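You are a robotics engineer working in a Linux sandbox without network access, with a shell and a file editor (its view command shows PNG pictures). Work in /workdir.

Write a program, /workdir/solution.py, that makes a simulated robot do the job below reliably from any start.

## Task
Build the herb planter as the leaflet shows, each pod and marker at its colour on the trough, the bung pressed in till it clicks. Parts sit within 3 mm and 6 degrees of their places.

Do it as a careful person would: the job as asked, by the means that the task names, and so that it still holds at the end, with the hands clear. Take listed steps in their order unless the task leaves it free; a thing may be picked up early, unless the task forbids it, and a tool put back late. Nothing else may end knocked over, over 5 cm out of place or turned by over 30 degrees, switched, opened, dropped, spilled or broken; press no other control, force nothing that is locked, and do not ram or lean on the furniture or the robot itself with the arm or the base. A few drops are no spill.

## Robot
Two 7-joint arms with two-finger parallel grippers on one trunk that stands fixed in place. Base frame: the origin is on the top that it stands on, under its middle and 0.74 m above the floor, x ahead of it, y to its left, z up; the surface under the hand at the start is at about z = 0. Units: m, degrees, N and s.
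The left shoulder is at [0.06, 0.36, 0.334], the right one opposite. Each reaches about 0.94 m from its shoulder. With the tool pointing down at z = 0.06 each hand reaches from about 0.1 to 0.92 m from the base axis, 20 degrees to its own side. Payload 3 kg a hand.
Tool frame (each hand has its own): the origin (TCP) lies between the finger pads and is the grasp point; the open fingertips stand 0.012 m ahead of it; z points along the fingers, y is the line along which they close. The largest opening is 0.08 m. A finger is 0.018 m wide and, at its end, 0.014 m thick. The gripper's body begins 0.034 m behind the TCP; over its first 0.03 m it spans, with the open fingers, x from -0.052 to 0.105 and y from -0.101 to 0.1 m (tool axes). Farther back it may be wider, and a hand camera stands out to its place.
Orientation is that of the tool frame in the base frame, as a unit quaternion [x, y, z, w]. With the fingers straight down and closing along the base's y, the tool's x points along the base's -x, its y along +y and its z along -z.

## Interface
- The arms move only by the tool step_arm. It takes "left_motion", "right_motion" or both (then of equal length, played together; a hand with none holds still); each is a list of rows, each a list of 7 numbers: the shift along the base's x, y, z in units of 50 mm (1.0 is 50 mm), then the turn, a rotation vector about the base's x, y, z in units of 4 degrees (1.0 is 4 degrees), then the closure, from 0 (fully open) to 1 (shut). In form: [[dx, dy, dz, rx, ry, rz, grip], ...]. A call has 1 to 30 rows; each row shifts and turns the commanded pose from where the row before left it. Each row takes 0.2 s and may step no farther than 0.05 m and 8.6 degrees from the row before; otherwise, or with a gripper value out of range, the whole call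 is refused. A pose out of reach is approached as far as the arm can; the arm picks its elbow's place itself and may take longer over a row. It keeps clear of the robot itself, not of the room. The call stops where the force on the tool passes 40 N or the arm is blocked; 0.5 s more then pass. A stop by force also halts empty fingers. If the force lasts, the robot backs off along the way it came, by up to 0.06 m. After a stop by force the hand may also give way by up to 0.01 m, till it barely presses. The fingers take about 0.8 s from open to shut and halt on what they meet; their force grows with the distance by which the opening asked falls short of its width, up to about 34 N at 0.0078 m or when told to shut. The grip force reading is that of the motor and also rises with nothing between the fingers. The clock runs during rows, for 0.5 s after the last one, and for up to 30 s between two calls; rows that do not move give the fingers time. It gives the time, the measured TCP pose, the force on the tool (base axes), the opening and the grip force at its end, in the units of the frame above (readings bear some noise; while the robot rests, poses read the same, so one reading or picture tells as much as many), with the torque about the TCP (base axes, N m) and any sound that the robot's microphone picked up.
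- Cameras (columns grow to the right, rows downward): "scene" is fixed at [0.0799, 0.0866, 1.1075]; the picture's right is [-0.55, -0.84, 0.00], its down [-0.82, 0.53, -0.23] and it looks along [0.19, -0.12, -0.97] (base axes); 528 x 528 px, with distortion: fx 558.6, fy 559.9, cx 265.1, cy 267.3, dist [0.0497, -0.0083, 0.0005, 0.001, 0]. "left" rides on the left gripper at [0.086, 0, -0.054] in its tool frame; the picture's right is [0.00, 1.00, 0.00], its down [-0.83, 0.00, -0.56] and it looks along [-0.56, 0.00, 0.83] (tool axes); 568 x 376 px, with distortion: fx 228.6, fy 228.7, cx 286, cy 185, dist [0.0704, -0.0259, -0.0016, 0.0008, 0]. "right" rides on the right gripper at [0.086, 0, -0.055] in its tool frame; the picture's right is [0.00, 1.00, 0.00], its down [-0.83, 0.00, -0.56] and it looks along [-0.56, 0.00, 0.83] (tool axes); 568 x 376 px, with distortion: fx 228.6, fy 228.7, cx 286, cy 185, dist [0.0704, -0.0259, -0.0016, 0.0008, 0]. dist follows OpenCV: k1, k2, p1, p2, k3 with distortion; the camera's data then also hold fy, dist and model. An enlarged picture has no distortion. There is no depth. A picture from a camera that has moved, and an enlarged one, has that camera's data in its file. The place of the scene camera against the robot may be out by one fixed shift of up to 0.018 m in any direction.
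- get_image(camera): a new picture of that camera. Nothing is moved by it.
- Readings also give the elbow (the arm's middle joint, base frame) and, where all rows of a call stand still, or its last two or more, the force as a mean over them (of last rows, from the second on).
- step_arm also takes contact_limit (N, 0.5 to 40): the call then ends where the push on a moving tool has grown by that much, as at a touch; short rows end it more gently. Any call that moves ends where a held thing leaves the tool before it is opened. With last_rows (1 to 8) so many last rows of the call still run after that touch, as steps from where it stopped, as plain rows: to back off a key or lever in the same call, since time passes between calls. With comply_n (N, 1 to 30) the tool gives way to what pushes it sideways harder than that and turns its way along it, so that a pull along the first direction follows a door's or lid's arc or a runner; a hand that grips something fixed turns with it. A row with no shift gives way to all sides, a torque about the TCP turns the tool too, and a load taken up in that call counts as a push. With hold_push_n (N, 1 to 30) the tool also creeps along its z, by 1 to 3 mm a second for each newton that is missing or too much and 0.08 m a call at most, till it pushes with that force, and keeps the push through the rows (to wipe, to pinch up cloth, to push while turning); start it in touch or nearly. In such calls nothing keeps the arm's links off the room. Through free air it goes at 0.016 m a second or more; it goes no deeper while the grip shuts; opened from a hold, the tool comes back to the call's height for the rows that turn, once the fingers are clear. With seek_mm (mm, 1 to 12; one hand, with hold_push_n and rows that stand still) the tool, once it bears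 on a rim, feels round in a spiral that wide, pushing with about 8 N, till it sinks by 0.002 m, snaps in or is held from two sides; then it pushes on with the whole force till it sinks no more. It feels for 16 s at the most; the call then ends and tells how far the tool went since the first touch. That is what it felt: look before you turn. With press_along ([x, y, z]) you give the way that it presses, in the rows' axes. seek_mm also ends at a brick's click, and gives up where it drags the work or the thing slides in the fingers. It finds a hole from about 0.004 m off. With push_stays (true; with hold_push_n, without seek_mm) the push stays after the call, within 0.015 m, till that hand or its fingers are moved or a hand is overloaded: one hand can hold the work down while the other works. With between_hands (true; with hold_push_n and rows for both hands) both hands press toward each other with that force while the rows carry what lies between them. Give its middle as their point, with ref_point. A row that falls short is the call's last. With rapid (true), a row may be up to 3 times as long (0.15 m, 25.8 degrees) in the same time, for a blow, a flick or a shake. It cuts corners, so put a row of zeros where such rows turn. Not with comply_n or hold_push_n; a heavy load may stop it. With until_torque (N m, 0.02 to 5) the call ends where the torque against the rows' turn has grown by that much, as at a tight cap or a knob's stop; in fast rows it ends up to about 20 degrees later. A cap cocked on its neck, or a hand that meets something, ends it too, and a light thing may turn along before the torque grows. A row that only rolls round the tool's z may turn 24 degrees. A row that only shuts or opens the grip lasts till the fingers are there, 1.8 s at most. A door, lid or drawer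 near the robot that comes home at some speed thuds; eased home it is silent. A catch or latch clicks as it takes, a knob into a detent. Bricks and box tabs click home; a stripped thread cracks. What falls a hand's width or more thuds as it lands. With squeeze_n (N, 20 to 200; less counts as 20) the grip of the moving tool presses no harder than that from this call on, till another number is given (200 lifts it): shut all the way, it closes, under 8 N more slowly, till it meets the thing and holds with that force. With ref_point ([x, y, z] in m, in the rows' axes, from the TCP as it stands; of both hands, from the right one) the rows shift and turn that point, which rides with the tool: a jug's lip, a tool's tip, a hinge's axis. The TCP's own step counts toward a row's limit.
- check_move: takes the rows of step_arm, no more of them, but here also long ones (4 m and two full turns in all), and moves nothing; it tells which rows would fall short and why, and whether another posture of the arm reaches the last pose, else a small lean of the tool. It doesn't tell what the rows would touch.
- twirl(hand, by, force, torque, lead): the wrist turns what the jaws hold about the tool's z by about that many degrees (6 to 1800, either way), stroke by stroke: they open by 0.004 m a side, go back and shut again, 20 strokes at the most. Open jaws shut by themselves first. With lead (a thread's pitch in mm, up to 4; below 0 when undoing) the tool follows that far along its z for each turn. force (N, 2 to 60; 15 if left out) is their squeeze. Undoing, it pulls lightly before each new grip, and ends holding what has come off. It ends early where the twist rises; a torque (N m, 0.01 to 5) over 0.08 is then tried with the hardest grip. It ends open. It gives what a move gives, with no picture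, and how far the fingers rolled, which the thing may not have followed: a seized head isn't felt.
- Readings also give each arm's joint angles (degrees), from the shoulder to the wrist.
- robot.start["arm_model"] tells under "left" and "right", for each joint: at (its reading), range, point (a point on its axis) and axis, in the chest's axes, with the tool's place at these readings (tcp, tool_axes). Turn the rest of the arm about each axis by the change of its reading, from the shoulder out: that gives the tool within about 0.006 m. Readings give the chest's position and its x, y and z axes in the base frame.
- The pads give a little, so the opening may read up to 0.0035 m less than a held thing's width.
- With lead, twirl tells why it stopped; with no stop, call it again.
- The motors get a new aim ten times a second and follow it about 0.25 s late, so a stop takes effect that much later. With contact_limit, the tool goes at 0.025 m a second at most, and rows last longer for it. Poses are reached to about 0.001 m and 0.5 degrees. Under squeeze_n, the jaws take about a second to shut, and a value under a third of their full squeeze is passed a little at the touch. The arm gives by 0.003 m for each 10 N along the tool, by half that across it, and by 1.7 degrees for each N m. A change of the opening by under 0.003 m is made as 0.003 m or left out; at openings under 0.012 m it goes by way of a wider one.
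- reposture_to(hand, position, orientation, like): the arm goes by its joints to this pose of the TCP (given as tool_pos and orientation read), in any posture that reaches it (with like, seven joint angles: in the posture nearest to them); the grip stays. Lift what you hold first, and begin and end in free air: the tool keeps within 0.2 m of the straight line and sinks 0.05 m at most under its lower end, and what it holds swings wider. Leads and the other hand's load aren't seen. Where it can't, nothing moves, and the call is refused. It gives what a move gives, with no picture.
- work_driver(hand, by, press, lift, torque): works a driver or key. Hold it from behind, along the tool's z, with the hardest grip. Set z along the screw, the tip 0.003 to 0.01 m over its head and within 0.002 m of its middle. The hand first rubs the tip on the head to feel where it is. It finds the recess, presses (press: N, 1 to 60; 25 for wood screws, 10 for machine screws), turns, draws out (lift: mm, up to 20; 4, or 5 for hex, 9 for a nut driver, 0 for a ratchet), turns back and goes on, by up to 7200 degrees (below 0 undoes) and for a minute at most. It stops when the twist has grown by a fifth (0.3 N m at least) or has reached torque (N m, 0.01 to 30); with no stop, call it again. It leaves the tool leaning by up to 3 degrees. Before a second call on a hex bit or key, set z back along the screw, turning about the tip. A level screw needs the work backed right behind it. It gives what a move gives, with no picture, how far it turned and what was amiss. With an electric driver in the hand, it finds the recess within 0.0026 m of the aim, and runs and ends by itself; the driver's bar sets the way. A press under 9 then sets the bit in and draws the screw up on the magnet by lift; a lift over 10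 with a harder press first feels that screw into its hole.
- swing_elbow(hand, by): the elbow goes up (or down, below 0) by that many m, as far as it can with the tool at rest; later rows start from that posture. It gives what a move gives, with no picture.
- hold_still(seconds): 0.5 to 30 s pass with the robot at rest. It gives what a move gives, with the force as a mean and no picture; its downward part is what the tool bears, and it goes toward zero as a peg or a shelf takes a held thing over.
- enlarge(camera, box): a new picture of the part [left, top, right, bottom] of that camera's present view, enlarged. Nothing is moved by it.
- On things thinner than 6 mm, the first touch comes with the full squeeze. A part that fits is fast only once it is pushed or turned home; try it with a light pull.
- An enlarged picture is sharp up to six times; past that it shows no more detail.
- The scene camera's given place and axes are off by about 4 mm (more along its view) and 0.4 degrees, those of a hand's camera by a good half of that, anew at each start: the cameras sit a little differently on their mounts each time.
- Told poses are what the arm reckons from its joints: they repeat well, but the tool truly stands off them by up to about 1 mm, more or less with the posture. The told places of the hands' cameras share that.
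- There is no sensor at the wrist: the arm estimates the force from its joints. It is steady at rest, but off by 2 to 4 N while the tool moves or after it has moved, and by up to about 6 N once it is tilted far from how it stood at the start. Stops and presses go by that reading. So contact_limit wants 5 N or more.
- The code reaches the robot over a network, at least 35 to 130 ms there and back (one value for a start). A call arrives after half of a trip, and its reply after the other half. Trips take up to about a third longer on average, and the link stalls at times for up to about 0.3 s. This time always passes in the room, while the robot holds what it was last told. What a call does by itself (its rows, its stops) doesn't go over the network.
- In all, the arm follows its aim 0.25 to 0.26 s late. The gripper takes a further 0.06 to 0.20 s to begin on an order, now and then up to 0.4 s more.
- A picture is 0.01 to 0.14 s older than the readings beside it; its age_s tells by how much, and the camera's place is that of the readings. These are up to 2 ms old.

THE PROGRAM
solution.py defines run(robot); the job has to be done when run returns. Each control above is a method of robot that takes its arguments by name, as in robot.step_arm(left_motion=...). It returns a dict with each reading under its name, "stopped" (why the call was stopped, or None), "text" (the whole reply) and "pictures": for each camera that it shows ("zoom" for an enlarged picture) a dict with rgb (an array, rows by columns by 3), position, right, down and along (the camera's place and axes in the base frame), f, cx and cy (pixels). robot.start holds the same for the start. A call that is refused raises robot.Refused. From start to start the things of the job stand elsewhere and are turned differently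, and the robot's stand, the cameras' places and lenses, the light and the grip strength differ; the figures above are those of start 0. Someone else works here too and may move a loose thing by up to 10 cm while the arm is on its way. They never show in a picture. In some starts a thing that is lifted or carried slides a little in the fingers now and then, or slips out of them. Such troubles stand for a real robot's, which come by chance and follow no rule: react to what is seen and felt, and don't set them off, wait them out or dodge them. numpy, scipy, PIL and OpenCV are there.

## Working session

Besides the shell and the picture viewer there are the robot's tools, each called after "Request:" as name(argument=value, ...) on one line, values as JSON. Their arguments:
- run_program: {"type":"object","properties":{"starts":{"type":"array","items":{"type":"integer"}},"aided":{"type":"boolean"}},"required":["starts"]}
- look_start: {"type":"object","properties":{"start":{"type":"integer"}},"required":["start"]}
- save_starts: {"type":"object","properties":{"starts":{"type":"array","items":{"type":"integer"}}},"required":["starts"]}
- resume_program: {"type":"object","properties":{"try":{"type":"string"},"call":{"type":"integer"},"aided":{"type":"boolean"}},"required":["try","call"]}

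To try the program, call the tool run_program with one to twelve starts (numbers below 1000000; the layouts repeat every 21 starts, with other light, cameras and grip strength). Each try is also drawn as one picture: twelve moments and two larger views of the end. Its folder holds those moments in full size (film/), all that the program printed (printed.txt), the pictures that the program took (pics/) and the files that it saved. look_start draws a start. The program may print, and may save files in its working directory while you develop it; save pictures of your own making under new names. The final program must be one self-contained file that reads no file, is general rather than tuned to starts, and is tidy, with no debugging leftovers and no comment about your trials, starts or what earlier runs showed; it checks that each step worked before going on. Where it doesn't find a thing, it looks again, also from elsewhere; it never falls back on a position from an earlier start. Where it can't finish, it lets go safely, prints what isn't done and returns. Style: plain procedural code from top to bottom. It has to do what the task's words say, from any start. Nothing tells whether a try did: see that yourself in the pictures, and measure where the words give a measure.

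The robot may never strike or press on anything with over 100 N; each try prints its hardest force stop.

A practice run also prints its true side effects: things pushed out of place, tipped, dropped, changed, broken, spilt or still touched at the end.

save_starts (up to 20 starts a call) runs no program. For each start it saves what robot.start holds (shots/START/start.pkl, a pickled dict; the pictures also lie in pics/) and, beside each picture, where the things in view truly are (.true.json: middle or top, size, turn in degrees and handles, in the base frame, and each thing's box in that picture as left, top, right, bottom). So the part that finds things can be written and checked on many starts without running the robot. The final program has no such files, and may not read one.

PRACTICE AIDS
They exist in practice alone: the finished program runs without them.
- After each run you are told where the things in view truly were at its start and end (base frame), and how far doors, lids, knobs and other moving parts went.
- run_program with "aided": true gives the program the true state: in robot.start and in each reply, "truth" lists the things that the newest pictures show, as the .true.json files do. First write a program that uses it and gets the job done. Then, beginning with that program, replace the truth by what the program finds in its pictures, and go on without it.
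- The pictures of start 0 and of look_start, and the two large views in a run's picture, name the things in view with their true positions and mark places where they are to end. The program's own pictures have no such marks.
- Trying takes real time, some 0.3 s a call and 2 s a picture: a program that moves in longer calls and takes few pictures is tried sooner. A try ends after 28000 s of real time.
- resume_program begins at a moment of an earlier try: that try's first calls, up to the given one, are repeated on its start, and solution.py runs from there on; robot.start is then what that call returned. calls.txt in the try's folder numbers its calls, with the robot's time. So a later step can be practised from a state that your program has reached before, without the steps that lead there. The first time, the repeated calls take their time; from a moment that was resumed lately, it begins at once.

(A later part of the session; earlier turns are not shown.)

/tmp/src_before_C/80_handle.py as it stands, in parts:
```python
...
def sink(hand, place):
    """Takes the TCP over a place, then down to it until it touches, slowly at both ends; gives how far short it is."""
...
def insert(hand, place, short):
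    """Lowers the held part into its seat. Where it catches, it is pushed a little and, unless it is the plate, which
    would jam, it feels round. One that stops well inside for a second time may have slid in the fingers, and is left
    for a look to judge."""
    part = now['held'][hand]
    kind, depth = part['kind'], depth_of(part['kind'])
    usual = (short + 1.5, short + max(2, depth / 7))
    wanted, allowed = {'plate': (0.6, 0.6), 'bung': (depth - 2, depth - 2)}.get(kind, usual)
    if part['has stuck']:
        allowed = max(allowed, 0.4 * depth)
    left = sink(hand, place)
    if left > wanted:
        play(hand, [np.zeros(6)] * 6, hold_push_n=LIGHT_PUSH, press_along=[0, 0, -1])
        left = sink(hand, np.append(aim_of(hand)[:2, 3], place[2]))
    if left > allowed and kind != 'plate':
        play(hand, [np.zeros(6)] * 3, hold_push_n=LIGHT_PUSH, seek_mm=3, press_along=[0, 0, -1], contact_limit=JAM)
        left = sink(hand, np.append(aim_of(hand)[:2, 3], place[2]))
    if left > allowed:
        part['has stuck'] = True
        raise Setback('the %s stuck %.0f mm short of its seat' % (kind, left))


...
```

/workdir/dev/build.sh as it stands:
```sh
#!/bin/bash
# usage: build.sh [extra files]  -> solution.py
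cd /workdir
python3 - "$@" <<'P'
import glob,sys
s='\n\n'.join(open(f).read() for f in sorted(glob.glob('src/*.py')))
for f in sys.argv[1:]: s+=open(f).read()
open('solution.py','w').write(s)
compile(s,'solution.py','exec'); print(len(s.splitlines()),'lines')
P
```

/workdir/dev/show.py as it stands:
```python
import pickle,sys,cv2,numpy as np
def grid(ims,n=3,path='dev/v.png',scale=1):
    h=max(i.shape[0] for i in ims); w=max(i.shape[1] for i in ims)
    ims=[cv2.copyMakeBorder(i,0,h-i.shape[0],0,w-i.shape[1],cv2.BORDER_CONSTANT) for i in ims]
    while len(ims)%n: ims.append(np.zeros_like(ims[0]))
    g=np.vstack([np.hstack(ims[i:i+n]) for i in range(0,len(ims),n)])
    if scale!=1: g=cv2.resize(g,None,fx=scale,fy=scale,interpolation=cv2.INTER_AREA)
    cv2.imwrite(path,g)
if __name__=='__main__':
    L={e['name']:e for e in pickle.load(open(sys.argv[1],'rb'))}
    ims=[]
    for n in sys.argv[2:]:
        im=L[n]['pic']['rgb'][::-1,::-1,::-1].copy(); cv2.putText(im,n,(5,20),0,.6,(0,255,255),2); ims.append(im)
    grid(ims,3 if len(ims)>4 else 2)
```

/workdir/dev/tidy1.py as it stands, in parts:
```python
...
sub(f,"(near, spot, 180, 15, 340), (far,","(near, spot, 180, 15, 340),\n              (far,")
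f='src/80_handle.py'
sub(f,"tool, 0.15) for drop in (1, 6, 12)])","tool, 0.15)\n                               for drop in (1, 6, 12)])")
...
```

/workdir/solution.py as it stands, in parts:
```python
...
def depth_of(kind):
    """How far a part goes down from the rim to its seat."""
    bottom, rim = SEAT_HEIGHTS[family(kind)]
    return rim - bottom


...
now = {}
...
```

```bash
cd /workdir && export OMP_NUM_THREADS=1 OPENBLAS_NUM_THREADS=1 && python3 - <<'E'
p='src/80_handle.py'; s=open(p).read()
old='''    for a look to judge."""
    part = now['held'][hand]
    kind, depth = part['kind'], depth_of(part['kind'])
    usual = (short + 1.5, short + max(2, depth / 7))
    wanted, allowed = {'plate': (0.6, 0.6), 'bung': (depth - 2, depth - 2)}.get(kind, usual)
    if part['has stuck']:
        allowed = max(allowed, 0.4 * depth)
    left = sink(hand, place)
'''
new='''    for a look to judge. The bung, which is pressed home later, need only sink a little past its first touch."""
    part = now['held'][hand]
    kind, depth = part['kind'], depth_of(part['kind'])
    left = sink(hand, place)
    usual = (short + 1.5, short + max(2, depth / 7))
    wanted, allowed = {'plate': (0.6, 0.6), 'bung': (depth - 2, max(depth, left) - 2)}.get(kind, usual)
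    if part['has stuck']:
        allowed = max(allowed, 0.4 * depth)
'''
assert old in s
open(p,'w').write(s.replace(old,new))
E
cat dev/reg_mat.py; dev/build.sh dev/tail.py && python3 -c "import ast;ast.parse(open('solution.py').read())" && echo built
```

```text
exec(open('/workdir/dev/lib.py').read())
import re,os
best={}
for d in sorted(glob.glob('runs/04[0-2]_*')+glob.glob('runs/03[3-9]_*')+glob.glob('runs/057_*')+glob.glob('runs/060_*')):
    if os.path.exists(d+'/log.pkl'): best[int(d.split('start')[1])%21]=d
for lay in map(int,sys.argv[1:]):
    d=best[lay]; L=load_run(d); out=[]; costs=[]; txt=open(d+'/debug.txt').read()
    old=[int(x) for x in re.findall(r'== .*? cost (\d+)',txt)]
    n=int(re.search(r'(\d+)\] survey',txt).group(1))
    reset(); now.update(pickle.loads(pickle.dumps(L['world']))); now['fixtures'][0]=placed(now['mat'],GROUND)[0]
    was=[(p['kind'],p['pose']) for p in now['parts']]
    for p in now['parts']: p['pose']=None; p.setdefault('bound for',None)
    locate_lost([view_of(L,i) for i in range(n)],(0,MAT_TOP))
    for p in now['parts']:
        if p['pose'] is None: out.append('LOST '+p['kind']); continue
        e=min([np.linalg.norm(carry(q,middle_of(k))-carry(p['pose'],middle_of(k))) for k,q in was if k==p['kind'] and q is not None]+[999])
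        if e>2: out.append('%s moved %.1f'%(p['kind'],e))
    for step,s,H in L['saves']:
        now.clear(); now.update(pickle.loads(s)); now['fixtures'][0]=placed(now['mat'],GROUND)[0]
        parts=[p for p in now['parts'] if p['kind']==step['kind'] and p['seat'] is None and p['pose'] is not None]
        if not parts or any(p['seat'] and p['seat']['kind']==step['kind'] and p['seat']['place']==step['place'] for p in now['parts']): continue
        r=plan_step(step,parts)
        if r: costs.append(r['cost'])
        if r is None or r['cost']>36 or not r['goal']['step']: out.append('%s %s'%(step['kind'],'NONE' if r is None else '%s %.0f%s'%(r['hand'][0],r['cost'],'' if r['goal']['step'] else ' STAGE '+r['part']['kind'])))
    bar=now['parts'][-1]; bar['pose']=seat_pose({'kind':'bar','place':(0,8)}); bar['seat']=None; r=plan_to_spot(bar)
    print(lay,d[5:],'mean %.1f (was %.1f, max %d)'%(np.mean(costs),np.mean(old),max(old)),out,'bar off',r and (round(r['cost']),len(r['goal']['poses'])),flush=True)
2546 lines
built
```

```bash
cd /workdir && export OMP_NUM_THREADS=1 OPENBLAS_NUM_THREADS=1 && (nohup python3 dev/reg_mat.py 0 1 2 3 4 5 6 7 8 9 10 11 12 13 14 15 16 17 18 19 20 > /tmp/reg12.txt 2>&1 &)
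```

```text
(no output)
```

Request:
run_program(starts=[193,183,197,214,204,235])

```text
start 193: the program ran to its end; ended at 1316 s after 661 calls; force stops 0; side effects: none; picture: runs/077_start193/film.png
truly, at the start (base frame, m): herb planter trough middle [0.308, -0.08, 0.041], turned -90.0 degrees; pot plate middle [0.194, -0.08, 0.018], turned -90.0 degrees; pot basket middle [0.22, -0.325, 0.038], turned -173.0 degrees; seedling dome middle [0.161, -0.44, 0.037], turned 2.0 degrees; basil pod middle [0.29, 0.145, 0.042], turned -90.0 degrees; basil marker middle [0.255, 0.21, 0.034], turned -90.0 degrees; pot basket middle [0.307, -0.315, 0.038], turned -90.0 degrees; seedling dome middle [0.269, -0.481, 0.034], turned -12.0 degrees; thyme pod middle [0.441, 0.188, 0.042], turned 0.0 degrees; thyme marker middle [0.31, 0.21, 0.034], turned -90.0 degrees; pot basket middle [0.383, -0.302, 0.038], turned -65.0 degrees; seedling dome middle [0.446, -0.415, 0.037], turned 79.0 degrees; chives pod middle [0.197, 0.086, 0.042], turned 35.0 degrees; chives marker middle [0.2, 0.21, 0.034], turned -90.0 degrees; gauge tube middle [0.215, 0.275, 0.052], turned -90.0 degrees; level float middle [0.28, 0.275, 0.06], turned -90.0 degrees
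truly, at the end (base frame, m): herb planter trough middle [0.307, -0.08, 0.041], turned -90.0 degrees; pot plate middle [0.315, -0.08, 0.074], turned -90.0 degrees; pot basket middle [0.315, -0.146, 0.063], turned -123.0 degrees; seedling dome middle [0.315, -0.146, 0.108], turned 53.0 degrees; basil pod middle [0.316, -0.014, 0.071], turned -92.0 degrees; basil marker middle [0.268, -0.014, 0.079], turned -90.0 degrees; pot basket middle [0.315, -0.08, 0.063], turned -118.0 degrees; seedling dome middle [0.315, -0.081, 0.108], turned 122.0 degrees; thyme pod middle [0.315, -0.079, 0.071], turned -10.0 degrees; thyme marker middle [0.268, -0.08, 0.079], turned -90.0 degrees; pot basket middle [0.316, -0.014, 0.063], turned -85.0 degrees; seedling dome middle [0.316, -0.014, 0.108], turned 109.0 degrees; chives pod middle [0.316, -0.146, 0.071], turned 17.0 degrees; chives marker middle [0.268, -0.146, 0.079], turned -90.0 degrees; gauge tube middle [0.276, -0.201, 0.06], turned -60.0 degrees; level float middle [0.276, -0.201, 0.068], turned 124.0 degrees
The planter is built.

start 183: the program ran to its end; ended at 1059 s after 553 calls; force stops 0; side effects: none; picture: runs/077_start183/film.png
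truly, at the start (base frame, m): herb planter trough middle [0.329, -0.171, 0.041], turned -92.0 degrees; pot plate middle [0.215, -0.166, 0.018], turned -92.0 degrees; pot basket middle [0.218, -0.421, 0.038], turned 64.0 degrees; basil pod middle [0.32, 0.055, 0.042], turned -92.0 degrees; basil marker middle [0.287, 0.121, 0.034], turned -92.0 degrees; pot basket middle [0.344, -0.436, 0.038], turned -58.0 degrees; seedling dome middle [0.437, -0.475, 0.037], turned 111.0 degrees; thyme pod middle [0.458, 0.097, 0.042], turned 124.0 degrees; thyme marker middle [0.342, 0.119, 0.034], turned -92.0 degrees; pot basket middle [0.461, -0.394, 0.038], turned -88.0 degrees; seedling dome middle [0.459, -0.575, 0.032], turned 164.0 degrees; chives pod middle [0.204, 0.055, 0.042], turned -6.0 degrees; chives marker middle [0.232, 0.123, 0.034], turned -92.0 degrees; gauge tube middle [0.25, 0.188, 0.052], turned -92.0 degrees; level float middle [0.315, 0.185, 0.06], turned -92.0 degrees; lamp post middle [0.412, 0.116, 0.095], turned -92.0 degrees
truly, at the end (base frame, m): herb planter trough middle [0.328, -0.171, 0.041], turned -92.0 degrees; pot plate middle [0.337, -0.171, 0.074], turned -92.0 degrees; pot basket middle [0.334, -0.237, 0.063], turned 135.0 degrees; seedling dome middle [0.334, -0.237, 0.108], turned -44.0 degrees; basil pod middle [0.338, -0.105, 0.071], turned -112.0 degrees; basil marker middle [0.292, -0.103, 0.079], turned -92.0 degrees; pot basket middle [0.337, -0.171, 0.063], turned -11.0 degrees; seedling dome middle [0.336, -0.17, 0.108], turned 169.0 degrees; thyme pod middle [0.336, -0.17, 0.071], turned 105.0 degrees; thyme marker middle [0.29, -0.169, 0.079], turned -92.0 degrees; pot basket middle [0.339, -0.106, 0.063], turned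 -75.0 degrees; seedling dome middle [0.339, -0.105, 0.108], turned 129.0 degrees; chives pod middle [0.334, -0.236, 0.071], turned 10.0 degrees; chives marker middle [0.287, -0.235, 0.079], turned -92.0 degrees; gauge tube middle [0.294, -0.291, 0.06], turned 122.0 degrees; level float middle [0.294, -0.291, 0.068], turned 150.0 degrees
The planter is built.

start 197: the program ran to its end; ended at 1070 s after 586 calls; force stops 0; side effects: none; picture: runs/077_start197/film.png
truly, at the start (base frame, m): herb planter trough middle [0.354, -0.04, 0.041], turned -87.0 degrees; pot plate middle [0.24, -0.046, 0.018], turned -87.0 degrees; pot basket middle [0.263, -0.272, 0.038], turned -34.0 degrees; seedling dome middle [0.227, -0.433, 0.033], turned 88.0 degrees; basil pod middle [0.288, 0.164, 0.042], turned -133.0 degrees; basil marker middle [0.285, 0.247, 0.034], turned -87.0 degrees; pot basket middle [0.376, -0.298, 0.038], turned 88.0 degrees; seedling dome middle [0.371, -0.408, 0.037], turned -134.0 degrees; thyme pod middle [0.473, 0.17, 0.042], turned 17.0 degrees; thyme marker middle [0.34, 0.25, 0.034], turned -87.0 degrees; pot basket middle [0.457, -0.27, 0.038], turned -87.0 degrees; seedling dome middle [0.495, -0.399, 0.037], turned -59.0 degrees; chives pod middle [0.226, 0.124, 0.042], turned 90.0 degrees; chives marker middle [0.23, 0.244, 0.034], turned -87.0 degrees; gauge tube middle [0.241, 0.309, 0.052], turned -87.0 degrees; level float middle [0.306, 0.313, 0.06], turned -87.0 degrees
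truly, at the end (base frame, m): herb planter trough middle [0.353, -0.04, 0.041], turned -87.0 degrees; pot plate middle [0.361, -0.04, 0.074], turned -87.0 degrees; pot basket middle [0.366, -0.106, 0.063], turned -9.0 degrees; seedling dome middle [0.366, -0.106, 0.108], turned 78.0 degrees; basil pod middle [0.359, 0.026, 0.071], turned -141.0 degrees; basil marker middle [0.311, 0.024, 0.079], turned -87.0 degrees; pot basket middle [0.362, -0.04, 0.063], turned 118.0 degrees; seedling dome middle [0.362, -0.04, 0.108], turned -124.0 degrees; thyme pod middle [0.363, -0.039, 0.071], turned 16.0 degrees; thyme marker middle [0.314, -0.042, 0.079], turned -87.0 degrees; pot basket middle [0.358, 0.026, 0.063], turned -52.0 degrees; seedling dome middle [0.358, 0.027, 0.108], turned -36.0 degrees; chives pod middle [0.366, -0.105, 0.071], turned 47.0 degrees; chives marker middle [0.318, -0.108, 0.079], turned -87.0 degrees; gauge tube middle [0.329, -0.163, 0.06], turned -10.0 degrees; level float middle [0.329, -0.163, 0.068], turned 115.0 degrees
The planter is built.

start 214: the program ran to its end; ended at 1220 s after 600 calls; force stops 0; side effects: none; picture: runs/077_start214/film.png
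truly, at the start (base frame, m): herb planter trough middle [0.308, -0.08, 0.041], turned -90.0 degrees; pot plate middle [0.194, -0.08, 0.018], turned -90.0 degrees; pot basket middle [0.22, -0.325, 0.038], turned -173.0 degrees; seedling dome middle [0.161, -0.44, 0.037], turned 2.0 degrees; basil pod middle [0.29, 0.145, 0.042], turned -90.0 degrees; basil marker middle [0.255, 0.21, 0.034], turned -90.0 degrees; pot basket middle [0.307, -0.315, 0.038], turned -90.0 degrees; seedling dome middle [0.269, -0.481, 0.034], turned -12.0 degrees; thyme pod middle [0.441, 0.188, 0.042], turned 0.0 degrees; thyme marker middle [0.31, 0.21, 0.034], turned -90.0 degrees; pot basket middle [0.383, -0.302, 0.038], turned -65.0 degrees; seedling dome middle [0.446, -0.415, 0.037], turned 79.0 degrees; chives pod middle [0.197, 0.086, 0.042], turned 35.0 degrees; chives marker middle [0.2, 0.21, 0.034], turned -90.0 degrees; gauge tube middle [0.215, 0.275, 0.052], turned -90.0 degrees; level float middle [0.28, 0.275, 0.06], turned -90.0 degrees
truly, at the end (base frame, m): herb planter trough middle [0.307, -0.08, 0.041], turned -90.0 degrees; pot plate middle [0.316, -0.08, 0.074], turned -90.0 degrees; pot basket middle [0.316, -0.146, 0.063], turned -128.0 degrees; seedling dome middle [0.316, -0.146, 0.108], turned 35.0 degrees; basil pod middle [0.316, -0.013, 0.071], turned -123.0 degrees; basil marker middle [0.269, -0.014, 0.079], turned -90.0 degrees; pot basket middle [0.316, -0.08, 0.063], turned -70.0 degrees; seedling dome middle [0.316, -0.08, 0.108], turned 106.0 degrees; thyme pod middle [0.315, -0.079, 0.071], turned -13.0 degrees; thyme marker middle [0.269, -0.08, 0.079], turned -90.0 degrees; pot basket middle [0.316, -0.014, 0.063], turned -26.0 degrees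; seedling dome middle [0.316, -0.014, 0.108], turned 126.0 degrees; chives pod middle [0.315, -0.146, 0.071], turned 66.0 degrees; chives marker middle [0.268, -0.146, 0.079], turned -90.0 degrees; gauge tube middle [0.277, -0.201, 0.06], turned -31.0 degrees; level float middle [0.276, -0.202, 0.068], turned 58.0 degrees
The planter is built.

start 204: the program ran to its end; ended at 2101 s after 927 calls; force stops 0; side effects: none; picture: runs/077_start204/film.png
truly, at the start (base frame, m): herb planter trough middle [0.329, -0.171, 0.041], turned -92.0 degrees; pot plate middle [0.215, -0.166, 0.018], turned -92.0 degrees; pot basket middle [0.218, -0.421, 0.038], turned 64.0 degrees; seedling dome middle [0.231, -0.533, 0.037], turned 91.0 degrees; basil pod middle [0.32, 0.055, 0.042], turned -92.0 degrees; basil marker middle [0.287, 0.121, 0.034], turned -92.0 degrees; pot basket middle [0.344, -0.436, 0.038], turned -58.0 degrees; seedling dome middle [0.437, -0.476, 0.037], turned 111.0 degrees; thyme pod middle [0.459, 0.097, 0.042], turned 124.0 degrees; thyme marker middle [0.342, 0.119, 0.034], turned -92.0 degrees; pot basket middle [0.461, -0.394, 0.038], turned -88.0 degrees; seedling dome middle [0.459, -0.575, 0.032], turned 164.0 degrees; chives pod middle [0.204, 0.055, 0.042], turned -6.0 degrees; chives marker middle [0.232, 0.123, 0.034], turned -92.0 degrees; gauge tube middle [0.25, 0.187, 0.052], turned -92.0 degrees; level float middle [0.315, 0.185, 0.06], turned -92.0 degrees
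truly, at the end (base frame, m): herb planter trough middle [0.329, -0.171, 0.041], turned -92.0 degrees; pot plate middle [0.336, -0.171, 0.074], turned -92.0 degrees; pot basket middle [0.333, -0.236, 0.063], turned 102.0 degrees; seedling dome middle [0.333, -0.237, 0.108], turned 166.0 degrees; basil pod middle [0.339, -0.105, 0.071], turned -120.0 degrees; basil marker middle [0.292, -0.103, 0.079], turned -92.0 degrees; pot basket middle [0.336, -0.17, 0.063], turned -7.0 degrees; seedling dome middle [0.337, -0.17, 0.108], turned 130.0 degrees; thyme pod middle [0.336, -0.169, 0.071], turned 128.0 degrees; thyme marker middle [0.289, -0.169, 0.079], turned -92.0 degrees; pot basket middle [0.339, -0.105, 0.063], turned -27.0 degrees; seedling dome middle [0.339, -0.105, 0.108], turned 127.0 degrees; chives pod middle [0.333, -0.236, 0.071], turned 51.0 degrees; chives marker middle [0.287, -0.235, 0.079], turned -92.0 degrees; gauge tube middle [0.294, -0.291, 0.06], turned -153.0 degrees; level float middle [0.294, -0.291, 0.068], turned -43.0 degrees
The planter is built.

start 235: the program ran to its end; ended at 1355 s after 651 calls; force stops 0; side effects: none; picture: runs/077_start235/film.png
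truly, at the start (base frame, m): herb planter trough middle [0.308, -0.08, 0.041], turned -90.0 degrees; pot plate middle [0.194, -0.08, 0.018], turned -90.0 degrees; pot basket middle [0.22, -0.325, 0.038], turned -173.0 degrees; seedling dome middle [0.161, -0.44, 0.037], turned 2.0 degrees; basil pod middle [0.29, 0.145, 0.042], turned -90.0 degrees; basil marker middle [0.255, 0.21, 0.034], turned -90.0 degrees; pot basket middle [0.307, -0.315, 0.038], turned -90.0 degrees; seedling dome middle [0.269, -0.481, 0.034], turned -12.0 degrees; thyme pod middle [0.441, 0.188, 0.042], turned 0.0 degrees; thyme marker middle [0.31, 0.21, 0.034], turned -90.0 degrees; pot basket middle [0.383, -0.302, 0.038], turned -65.0 degrees; seedling dome middle [0.446, -0.415, 0.037], turned 79.0 degrees; chives pod middle [0.197, 0.086, 0.042], turned 35.0 degrees; chives marker middle [0.2, 0.21, 0.034], turned -90.0 degrees; gauge tube middle [0.215, 0.275, 0.052], turned -90.0 degrees; level float middle [0.28, 0.275, 0.06], turned -90.0 degrees
truly, at the end (base frame, m): herb planter trough middle [0.307, -0.081, 0.041], turned -90.0 degrees; pot plate middle [0.316, -0.081, 0.074], turned -90.0 degrees; pot basket middle [0.315, -0.147, 0.063], turned -98.0 degrees; seedling dome middle [0.315, -0.148, 0.108], turned -13.0 degrees; basil pod middle [0.316, -0.015, 0.071], turned -86.0 degrees; basil marker middle [0.269, -0.014, 0.079], turned -90.0 degrees; pot basket middle [0.315, -0.081, 0.063], turned -58.0 degrees; seedling dome middle [0.316, -0.08, 0.108], turned 79.0 degrees; thyme pod middle [0.314, -0.08, 0.071], turned -44.0 degrees; thyme marker middle [0.268, -0.08, 0.079], turned -90.0 degrees; pot basket middle [0.316, -0.014, 0.063], turned -71.0 degrees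; seedling dome middle [0.316, -0.014, 0.108], turned 102.0 degrees; chives pod middle [0.316, -0.147, 0.071], turned 60.0 degrees; chives marker middle [0.268, -0.146, 0.079], turned -90.0 degrees; gauge tube middle [0.277, -0.202, 0.06], turned -84.0 degrees; level float middle [0.277, -0.202, 0.068], turned 108.0 degrees
The planter is built.
```

```bash
cd /workdir; cat /tmp/reg12.txt | cut -c1-220; for s in 193 214 235; do echo "--- $s"; awk '/== bung/{f=1} /== tube/{f=0} f' runs/077_start$s/debug.txt | grep -E "==|held|Setback|stopped: None|SLID" | cut -c1-170; done; echo "--- 204"; grep -E "==|Setback|search|found|examine|INJ" runs/077_start204/debug.txt | cut -c1-160 | head -70
```

```text
0 034_start42 mean 11.6 (was 11.2, max 27) [] bar off (6, 2)
1 034_start43 mean 10.9 (was 10.6, max 26) [] bar off (5, 2)
2 034_start44 mean 11.1 (was 11.2, max 25) [] bar off (6, 2)
3 060_start150 mean 14.3 (was 14.3, max 53) ['dome moved 5.1', 'bung l 53 STAGE bung'] bar off (5, 2)
4 060_start172 mean 18.5 (was 17.7, max 96) ['yellow marker r 26 STAGE tube', 'bung l 85 STAGE bung', 'bung r 41'] bar off (5, 2)
5 041_start110 mean 10.7 (was 9.0, max 9) [] bar off (5, 2)
6 060_start153 mean 20.0 (was 19.5, max 66) ['yellow marker l 40', 'bung l 76 STAGE bung'] bar off (8, 2)
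7 042_start112 mean 10.9 (was 10.4, max 25) [] bar off (7, 2)
8 060_start155 mean 13.2 (was 12.9, max 38) ['bung l 38 STAGE bung'] bar off (6, 2)
9 060_start156 mean 18.8 (was 16.3, max 67) ['basket r 66 STAGE basket', 'basket r 67 STAGE basket', 'yellow pod r 44 STAGE yellow pod'] bar off (7, 2)
10 057_start136 mean 12.0 (was 11.5, max 26) [] bar off (6, 2)
11 060_start158 mean 13.6 (was 13.4, max 52) ['basket l 52 STAGE basket'] bar off (7, 2)
12 060_start159 mean 19.9 (was 19.3, max 52) ['yellow pod r 52 STAGE yellow pod', 'bung l 62 STAGE bung'] bar off (13, 2)
13 057_start139 mean 11.4 (was 11.2, max 26) [] bar off (5, 2)
14 060_start161 mean 14.6 (was 14.4, max 46) ['dome moved 2.5', 'yellow pod r 47 STAGE yellow pod'] bar off (5, 2)
15 057_start141 mean 14.4 (was 14.2, max 30) [] bar off (10, 2)
16 057_start142 mean 12.0 (was 11.8, max 26) [] bar off (8, 2)
17 060_start164 mean 14.3 (was 13.5, max 48) ['LOST dome', 'bung l 57 STAGE bung'] bar off (9, 2)
18 060_start165 mean 15.0 (was 14.9, max 27) ['yellow marker r 27 STAGE tube'] bar off (6, 2)
19 057_start145 mean 11.6 (was 11.3, max 26) [] bar off (7, 2)
20 057_start146 mean 11.0 (was 10.9, max 26) [] bar off (8, 2)
--- 193
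[ 833 134] == bung: left cost 83 lean 27 yaw 62 at [ 118. -251.   21.  180. -173.] STAGE (26s)
[ 883 136]    held 26.6 [-0.04  0.07 -0.05 -0.05 -0.15  0.01]
[ 905 138] == bung: right cost 61 lean 52 yaw 105 at [ 249. -421.   30.  180.    0.] STAGE (18s)
[ 953 140]    held 26.7 [ 0.01  0.03  1.69  0.27 -0.12 -0.17]
[ 975 142] == bung: right cost 31 lean 47 yaw 135 at [ 403. -411.   24.   90.   30.]  (1s)
[1004 144]    held 25.9 [ 2.25 -0.1  -0.4  -0.28  0.09  0.07]
--- 214
[ 753 118] == bung: left cost 72 lean 27 yaw 59 at [ 119. -250.   20.  180.  170.] STAGE (25s)
[ 802 120]    held 26.6 [ 0.21 -0.48  0.52 -0.02 -0.21 -0.03]
[ 828 123] == bung: right cost 55 lean 45 yaw -180 at [ 269. -359.   29.  180.    0.] STAGE (16s)
[ 873 125]    held 26.6 [ 0.11  0.01  1.11  0.05 -0.18  0.11]
[ 896 127] == bung: right cost 28 lean 45 yaw -150 at [ 320. -405.   23.   90.  120.]  (1s)
[ 923 129]    held 26.6 [ 0.12  0.02  0.04  0.07  0.13 -0.  ]
--- 235
[ 837 128] == bung: left cost 82 lean 27 yaw 53 at [ 117. -250.   22.  180.   63.] STAGE (27s)
[ 887 130]    held 26.2 [-0.22  0.05 -0.2  -0.   -0.03 -0.17]
[ 909 132] == bung: left cost 82 lean 38 yaw -180 at [ 123. -159.   21.  180.    0.] STAGE (21s)
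[ 952 134]    held 26.6 [ 0.49 -0.01  0.37 -0.11 -0.22  0.04]
[ 974 136] == bung: right cost 41 lean 54 yaw 41 at [ 253. -411.   26.   90.  -30.]  (61s)
Setback: the bung has to be taken another way.
[1015 137] == bung: right cost 32 lean 49 yaw 63 at [ 256. -402.   21.   63.   -6.]  (1s)
[1042 139]    held 26.7 [ 0.49 -0.05 -0.17 -0.14  0.29 -0.01]
[1068 143]      stopped: stopped in row 3 (right hand): it sank and bears again, or is held from two sides {'the right tool went since the first touch': [-0.0003, 0.0, -0
--- 204
[  45  16] == plate: left cost 11 lean 0 yaw 177 at [ 216. -165.    9.    0.   87.]  (0s)
[ 124  23] == basket: right cost 4 lean 0 yaw 146 at [ 462. -395.    8.    0.   56.]  (0s)
Setback: the basket has slipped out of the fingers.
[ 154  25] search basket [ 458.91 -395.97   99.29]
[ 169  31]   examine basket [ 461. -396.    7.    0. -131.] 0.51 -> (array([ 458., -396.,    9.,    0.,  -13.]), '0.40')
[ 169  31]   found (array([ 458.47, -396.04,    9.35,    0.06,  -12.72]), '0.40')
[ 169  31] == basket: right cost 3 lean 0 yaw 77 at [ 458. -396.    9.    0.  -13.]  (0s)
[ 208  38] == basket: right cost 13 lean 8 yaw 172 at [ 344. -435.    8.    0.   67.]  (6s)
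[ 250  45] == basket: left cost 27 lean 23 yaw 21 at [ 218. -419.    9.    0.   66.]  (5s)
Setback: the basket has slipped out of the fingers.
[ 285  47] search basket [ 219.49 -420.29   97.11]
[ 320  53]   examine basket [ 221. -435.   25.   78. -150.] 0.44 -> (array([ 223., -435.,   25.,   79., -151.]), '0.45')
[ 320  53]   found (array([ 223.1 , -434.67,   25.18,   79.08, -150.81]), '0.45')
[ 320  53] == basket: right cost 53 lean 43 yaw 110 at [ 223. -435.   25.   79. -151.] STAGE (29s)
Setback: the basket has slipped out of the fingers.
[ 378  55] search basket [ 219.04 -435.83   99.98]
[ 413  59]   examine basket [ 204. -419.   25.   79. -146.] 0.41 -> (array([ 204., -420.,   26.,   80., -146.]), '0.45')
[ 413  59]   found (array([ 204.21, -420.41,   26.31,   80.5 , -145.71]), '0.45')
[ 413  59] == basket: right cost 66 lean 49 yaw 111 at [ 204. -420.   26.   80. -146.] STAGE (27s)
Setback: the right hand was held up on its way down.
[ 464  61] == basket: right cost 80 lean 44 yaw 114 at [ 201. -422.   25.   79. -146.] STAGE (21s)
Setback: the right hand was held up on its way down.
[ 498  63] == basket: right cost 105 lean 36 yaw 118 at [ 201. -421.   26.   79. -146.] STAGE (21s)
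Setback: the fingers did not close on the basket.
[ 540  65] == basket: right cost 120 lean 50 yaw 111 at [ 201. -421.   26.   79. -146.] STAGE (21s)
Setback: the basket is not where it was.
[ 566  66] search basket [ 201.2  -421.28   25.71]
[ 609  70]   examine basket [ 171. -373.   25.   79.  109.] 0.28 -> False
[ 798  98]   found False
[ 798  98] search basket [ 201.2  -421.28   25.71]
[ 865 102]   examine basket [ 206. -361.   91.  168.  -85.] 0.29 -> False
[1055 130]   found False
Setback: the basket is nowhere to be seen.
[1055 130] search basket [ 201.2  -421.28   25.71]
[1122 134]   examine basket [ 207. -362.   73.  177. -141.] 0.32 -> (array([ 170., -372.,   28.,   80.,  109.]), '0.27')
[1122 134]   found (array([ 169.55, -372.01,   27.95,   79.91,  108.99]), '0.27')
[1122 134] == basket: left cost 47 lean 5 yaw 19 at [ 170. -372.   28.   80.  109.] STAGE (24s)
[1196 138] == basket: right cost 23 lean 43 yaw -150 at [ 121. -196.   17.   80.  120.]  (1s)
[1264 148] == green pod: left cost 6 lean 0 yaw -170 at [322.  55.   9.   0. -20.]  (1s)
[1302 155] == purple pod: left cost 11 lean 0 yaw -172 at [461.  97.   9.   0.  38.]  (2s)
[1340 162] == yellow pod: left cost 14 lean 0 yaw 135 at [206.  56.   9.   0.  45.]  (2s)
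[1383 172] == dome: right cost 7 lean 4 yaw -57 at [ 455. -572.    7.   11.   33.]  (1s)
[1428 179] == dome: right cost 8 lean 0 yaw -157 at [ 437. -476.    8.    0. -112.]  (0s)
[1463 186] == dome: right cost 13 lean 23 yaw 132 at [ 230. -532.    8.    0.  -33.]  (7s)
[1506 195] == green marker: right cost 18 lean 8 yaw 177 at [290. 121.  10.   0. -93.]  (1s)
[1545 204] == purple marker: left cost 16 lean 0 yaw 178 at [345. 119.  10.   0. -92.]  (1s)
[1591 211] == yellow marker: left cost 26 lean 23 yaw -3 at [235. 124.  10.   0. -93.]  (1s)
[1633 218] == bung: left cost 25 lean 15 yaw -16 at [ 214. -351.    9.    0.  104.]  (4s)
Setback: the bung is not where it was.
[1645 219] search bung [ 213.79 -351.13    8.93]
[1691 223]   examine bung [ 113. -131.    9.   62.  -91.] 0.36 -> (array([ 111., -131.,    8.,   60.,  -92.]), '0.28')
[1691 223]   found (array([ 110.64, -131.45,    8.4 ,   59.77,  -91.79]), '0.28')
[1691 223] == bung: left cost 50 lean 30 yaw 178 at [ 111. -131.    8.   60.  -92.] STAGE (47s)
[1767 227] == bung: right cost 19 lean 31 yaw 120 at [ 333. -443.   17.   61.   30.]  (1s)
[1845 233] == tube: right cost 21 lean 15 yaw 70 at [253. 189.   9.   0. -50.]  (6s)
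[1895 240] == float: left cost 15 lean 8 yaw 142 at [318. 185.   8.   0.  22.]  (3s)
[1949 247] == post: left cost 9 lean 0 yaw -126 at [417. 181.   9.   0. -36.]  (2s)
[1992 254] == post: left cost 4 lean 0 yaw 153 at [415. 116.   9.   0.  18.]  (0s)
[2038 270] == bar: left cost 10 lean 0 yaw 87 at [ 447. -175.   48.    0.  -93.]  (0s)
```

```bash
cd /workdir && export OMP_NUM_THREADS=1 OPENBLAS_NUM_THREADS=1 && cat dev/ends.py; python3 dev/ends.py 1 runs/077_*; dev/build.sh; python3 dev/lint.py; cp solution.py dev/final_v12.py
```

```text
import sys,glob,cv2
sys.path.insert(0,'/workdir/dev')
from show import grid
k=int(sys.argv[1]); ims=[]
for d in sys.argv[2:]:
    f=sorted(glob.glob(d+'/pics/*_zoom.png'),key=lambda f:int(f.split('/')[-1].split('_')[0]))[-k]
    im=cv2.imread(f)[::-1,::-1].copy(); cv2.putText(im,d[5:],(5,20),0,.7,(0,255,255),2); ims.append(im)
grid(ims,3)
2454 lines
unused function run
['s pose with its middle over a spot and its lowest point at the spot', 'joint angles', 'orientation', 'left the tool', 'has slipped out of the fingers', 'measured', 'down', 'along', 'position', 'zoom', 'tinge', 'cholesky', 's pose together with how each hand', 's pose in the part', 'the trough is nowhere to be seen', 'is not where it was', 'the trough was not where it had been', 's place for the plate', 'the plate has caught on the rim', 'has been set down as it was held', 'snap', 'click', 'the bung cannot be reached', 'the bung has not clicked home', 'does not show at its seat', 'cannot be taken as it seems to lie', 'does not go home']
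over120 0 over130 0 (120, 2083)
```

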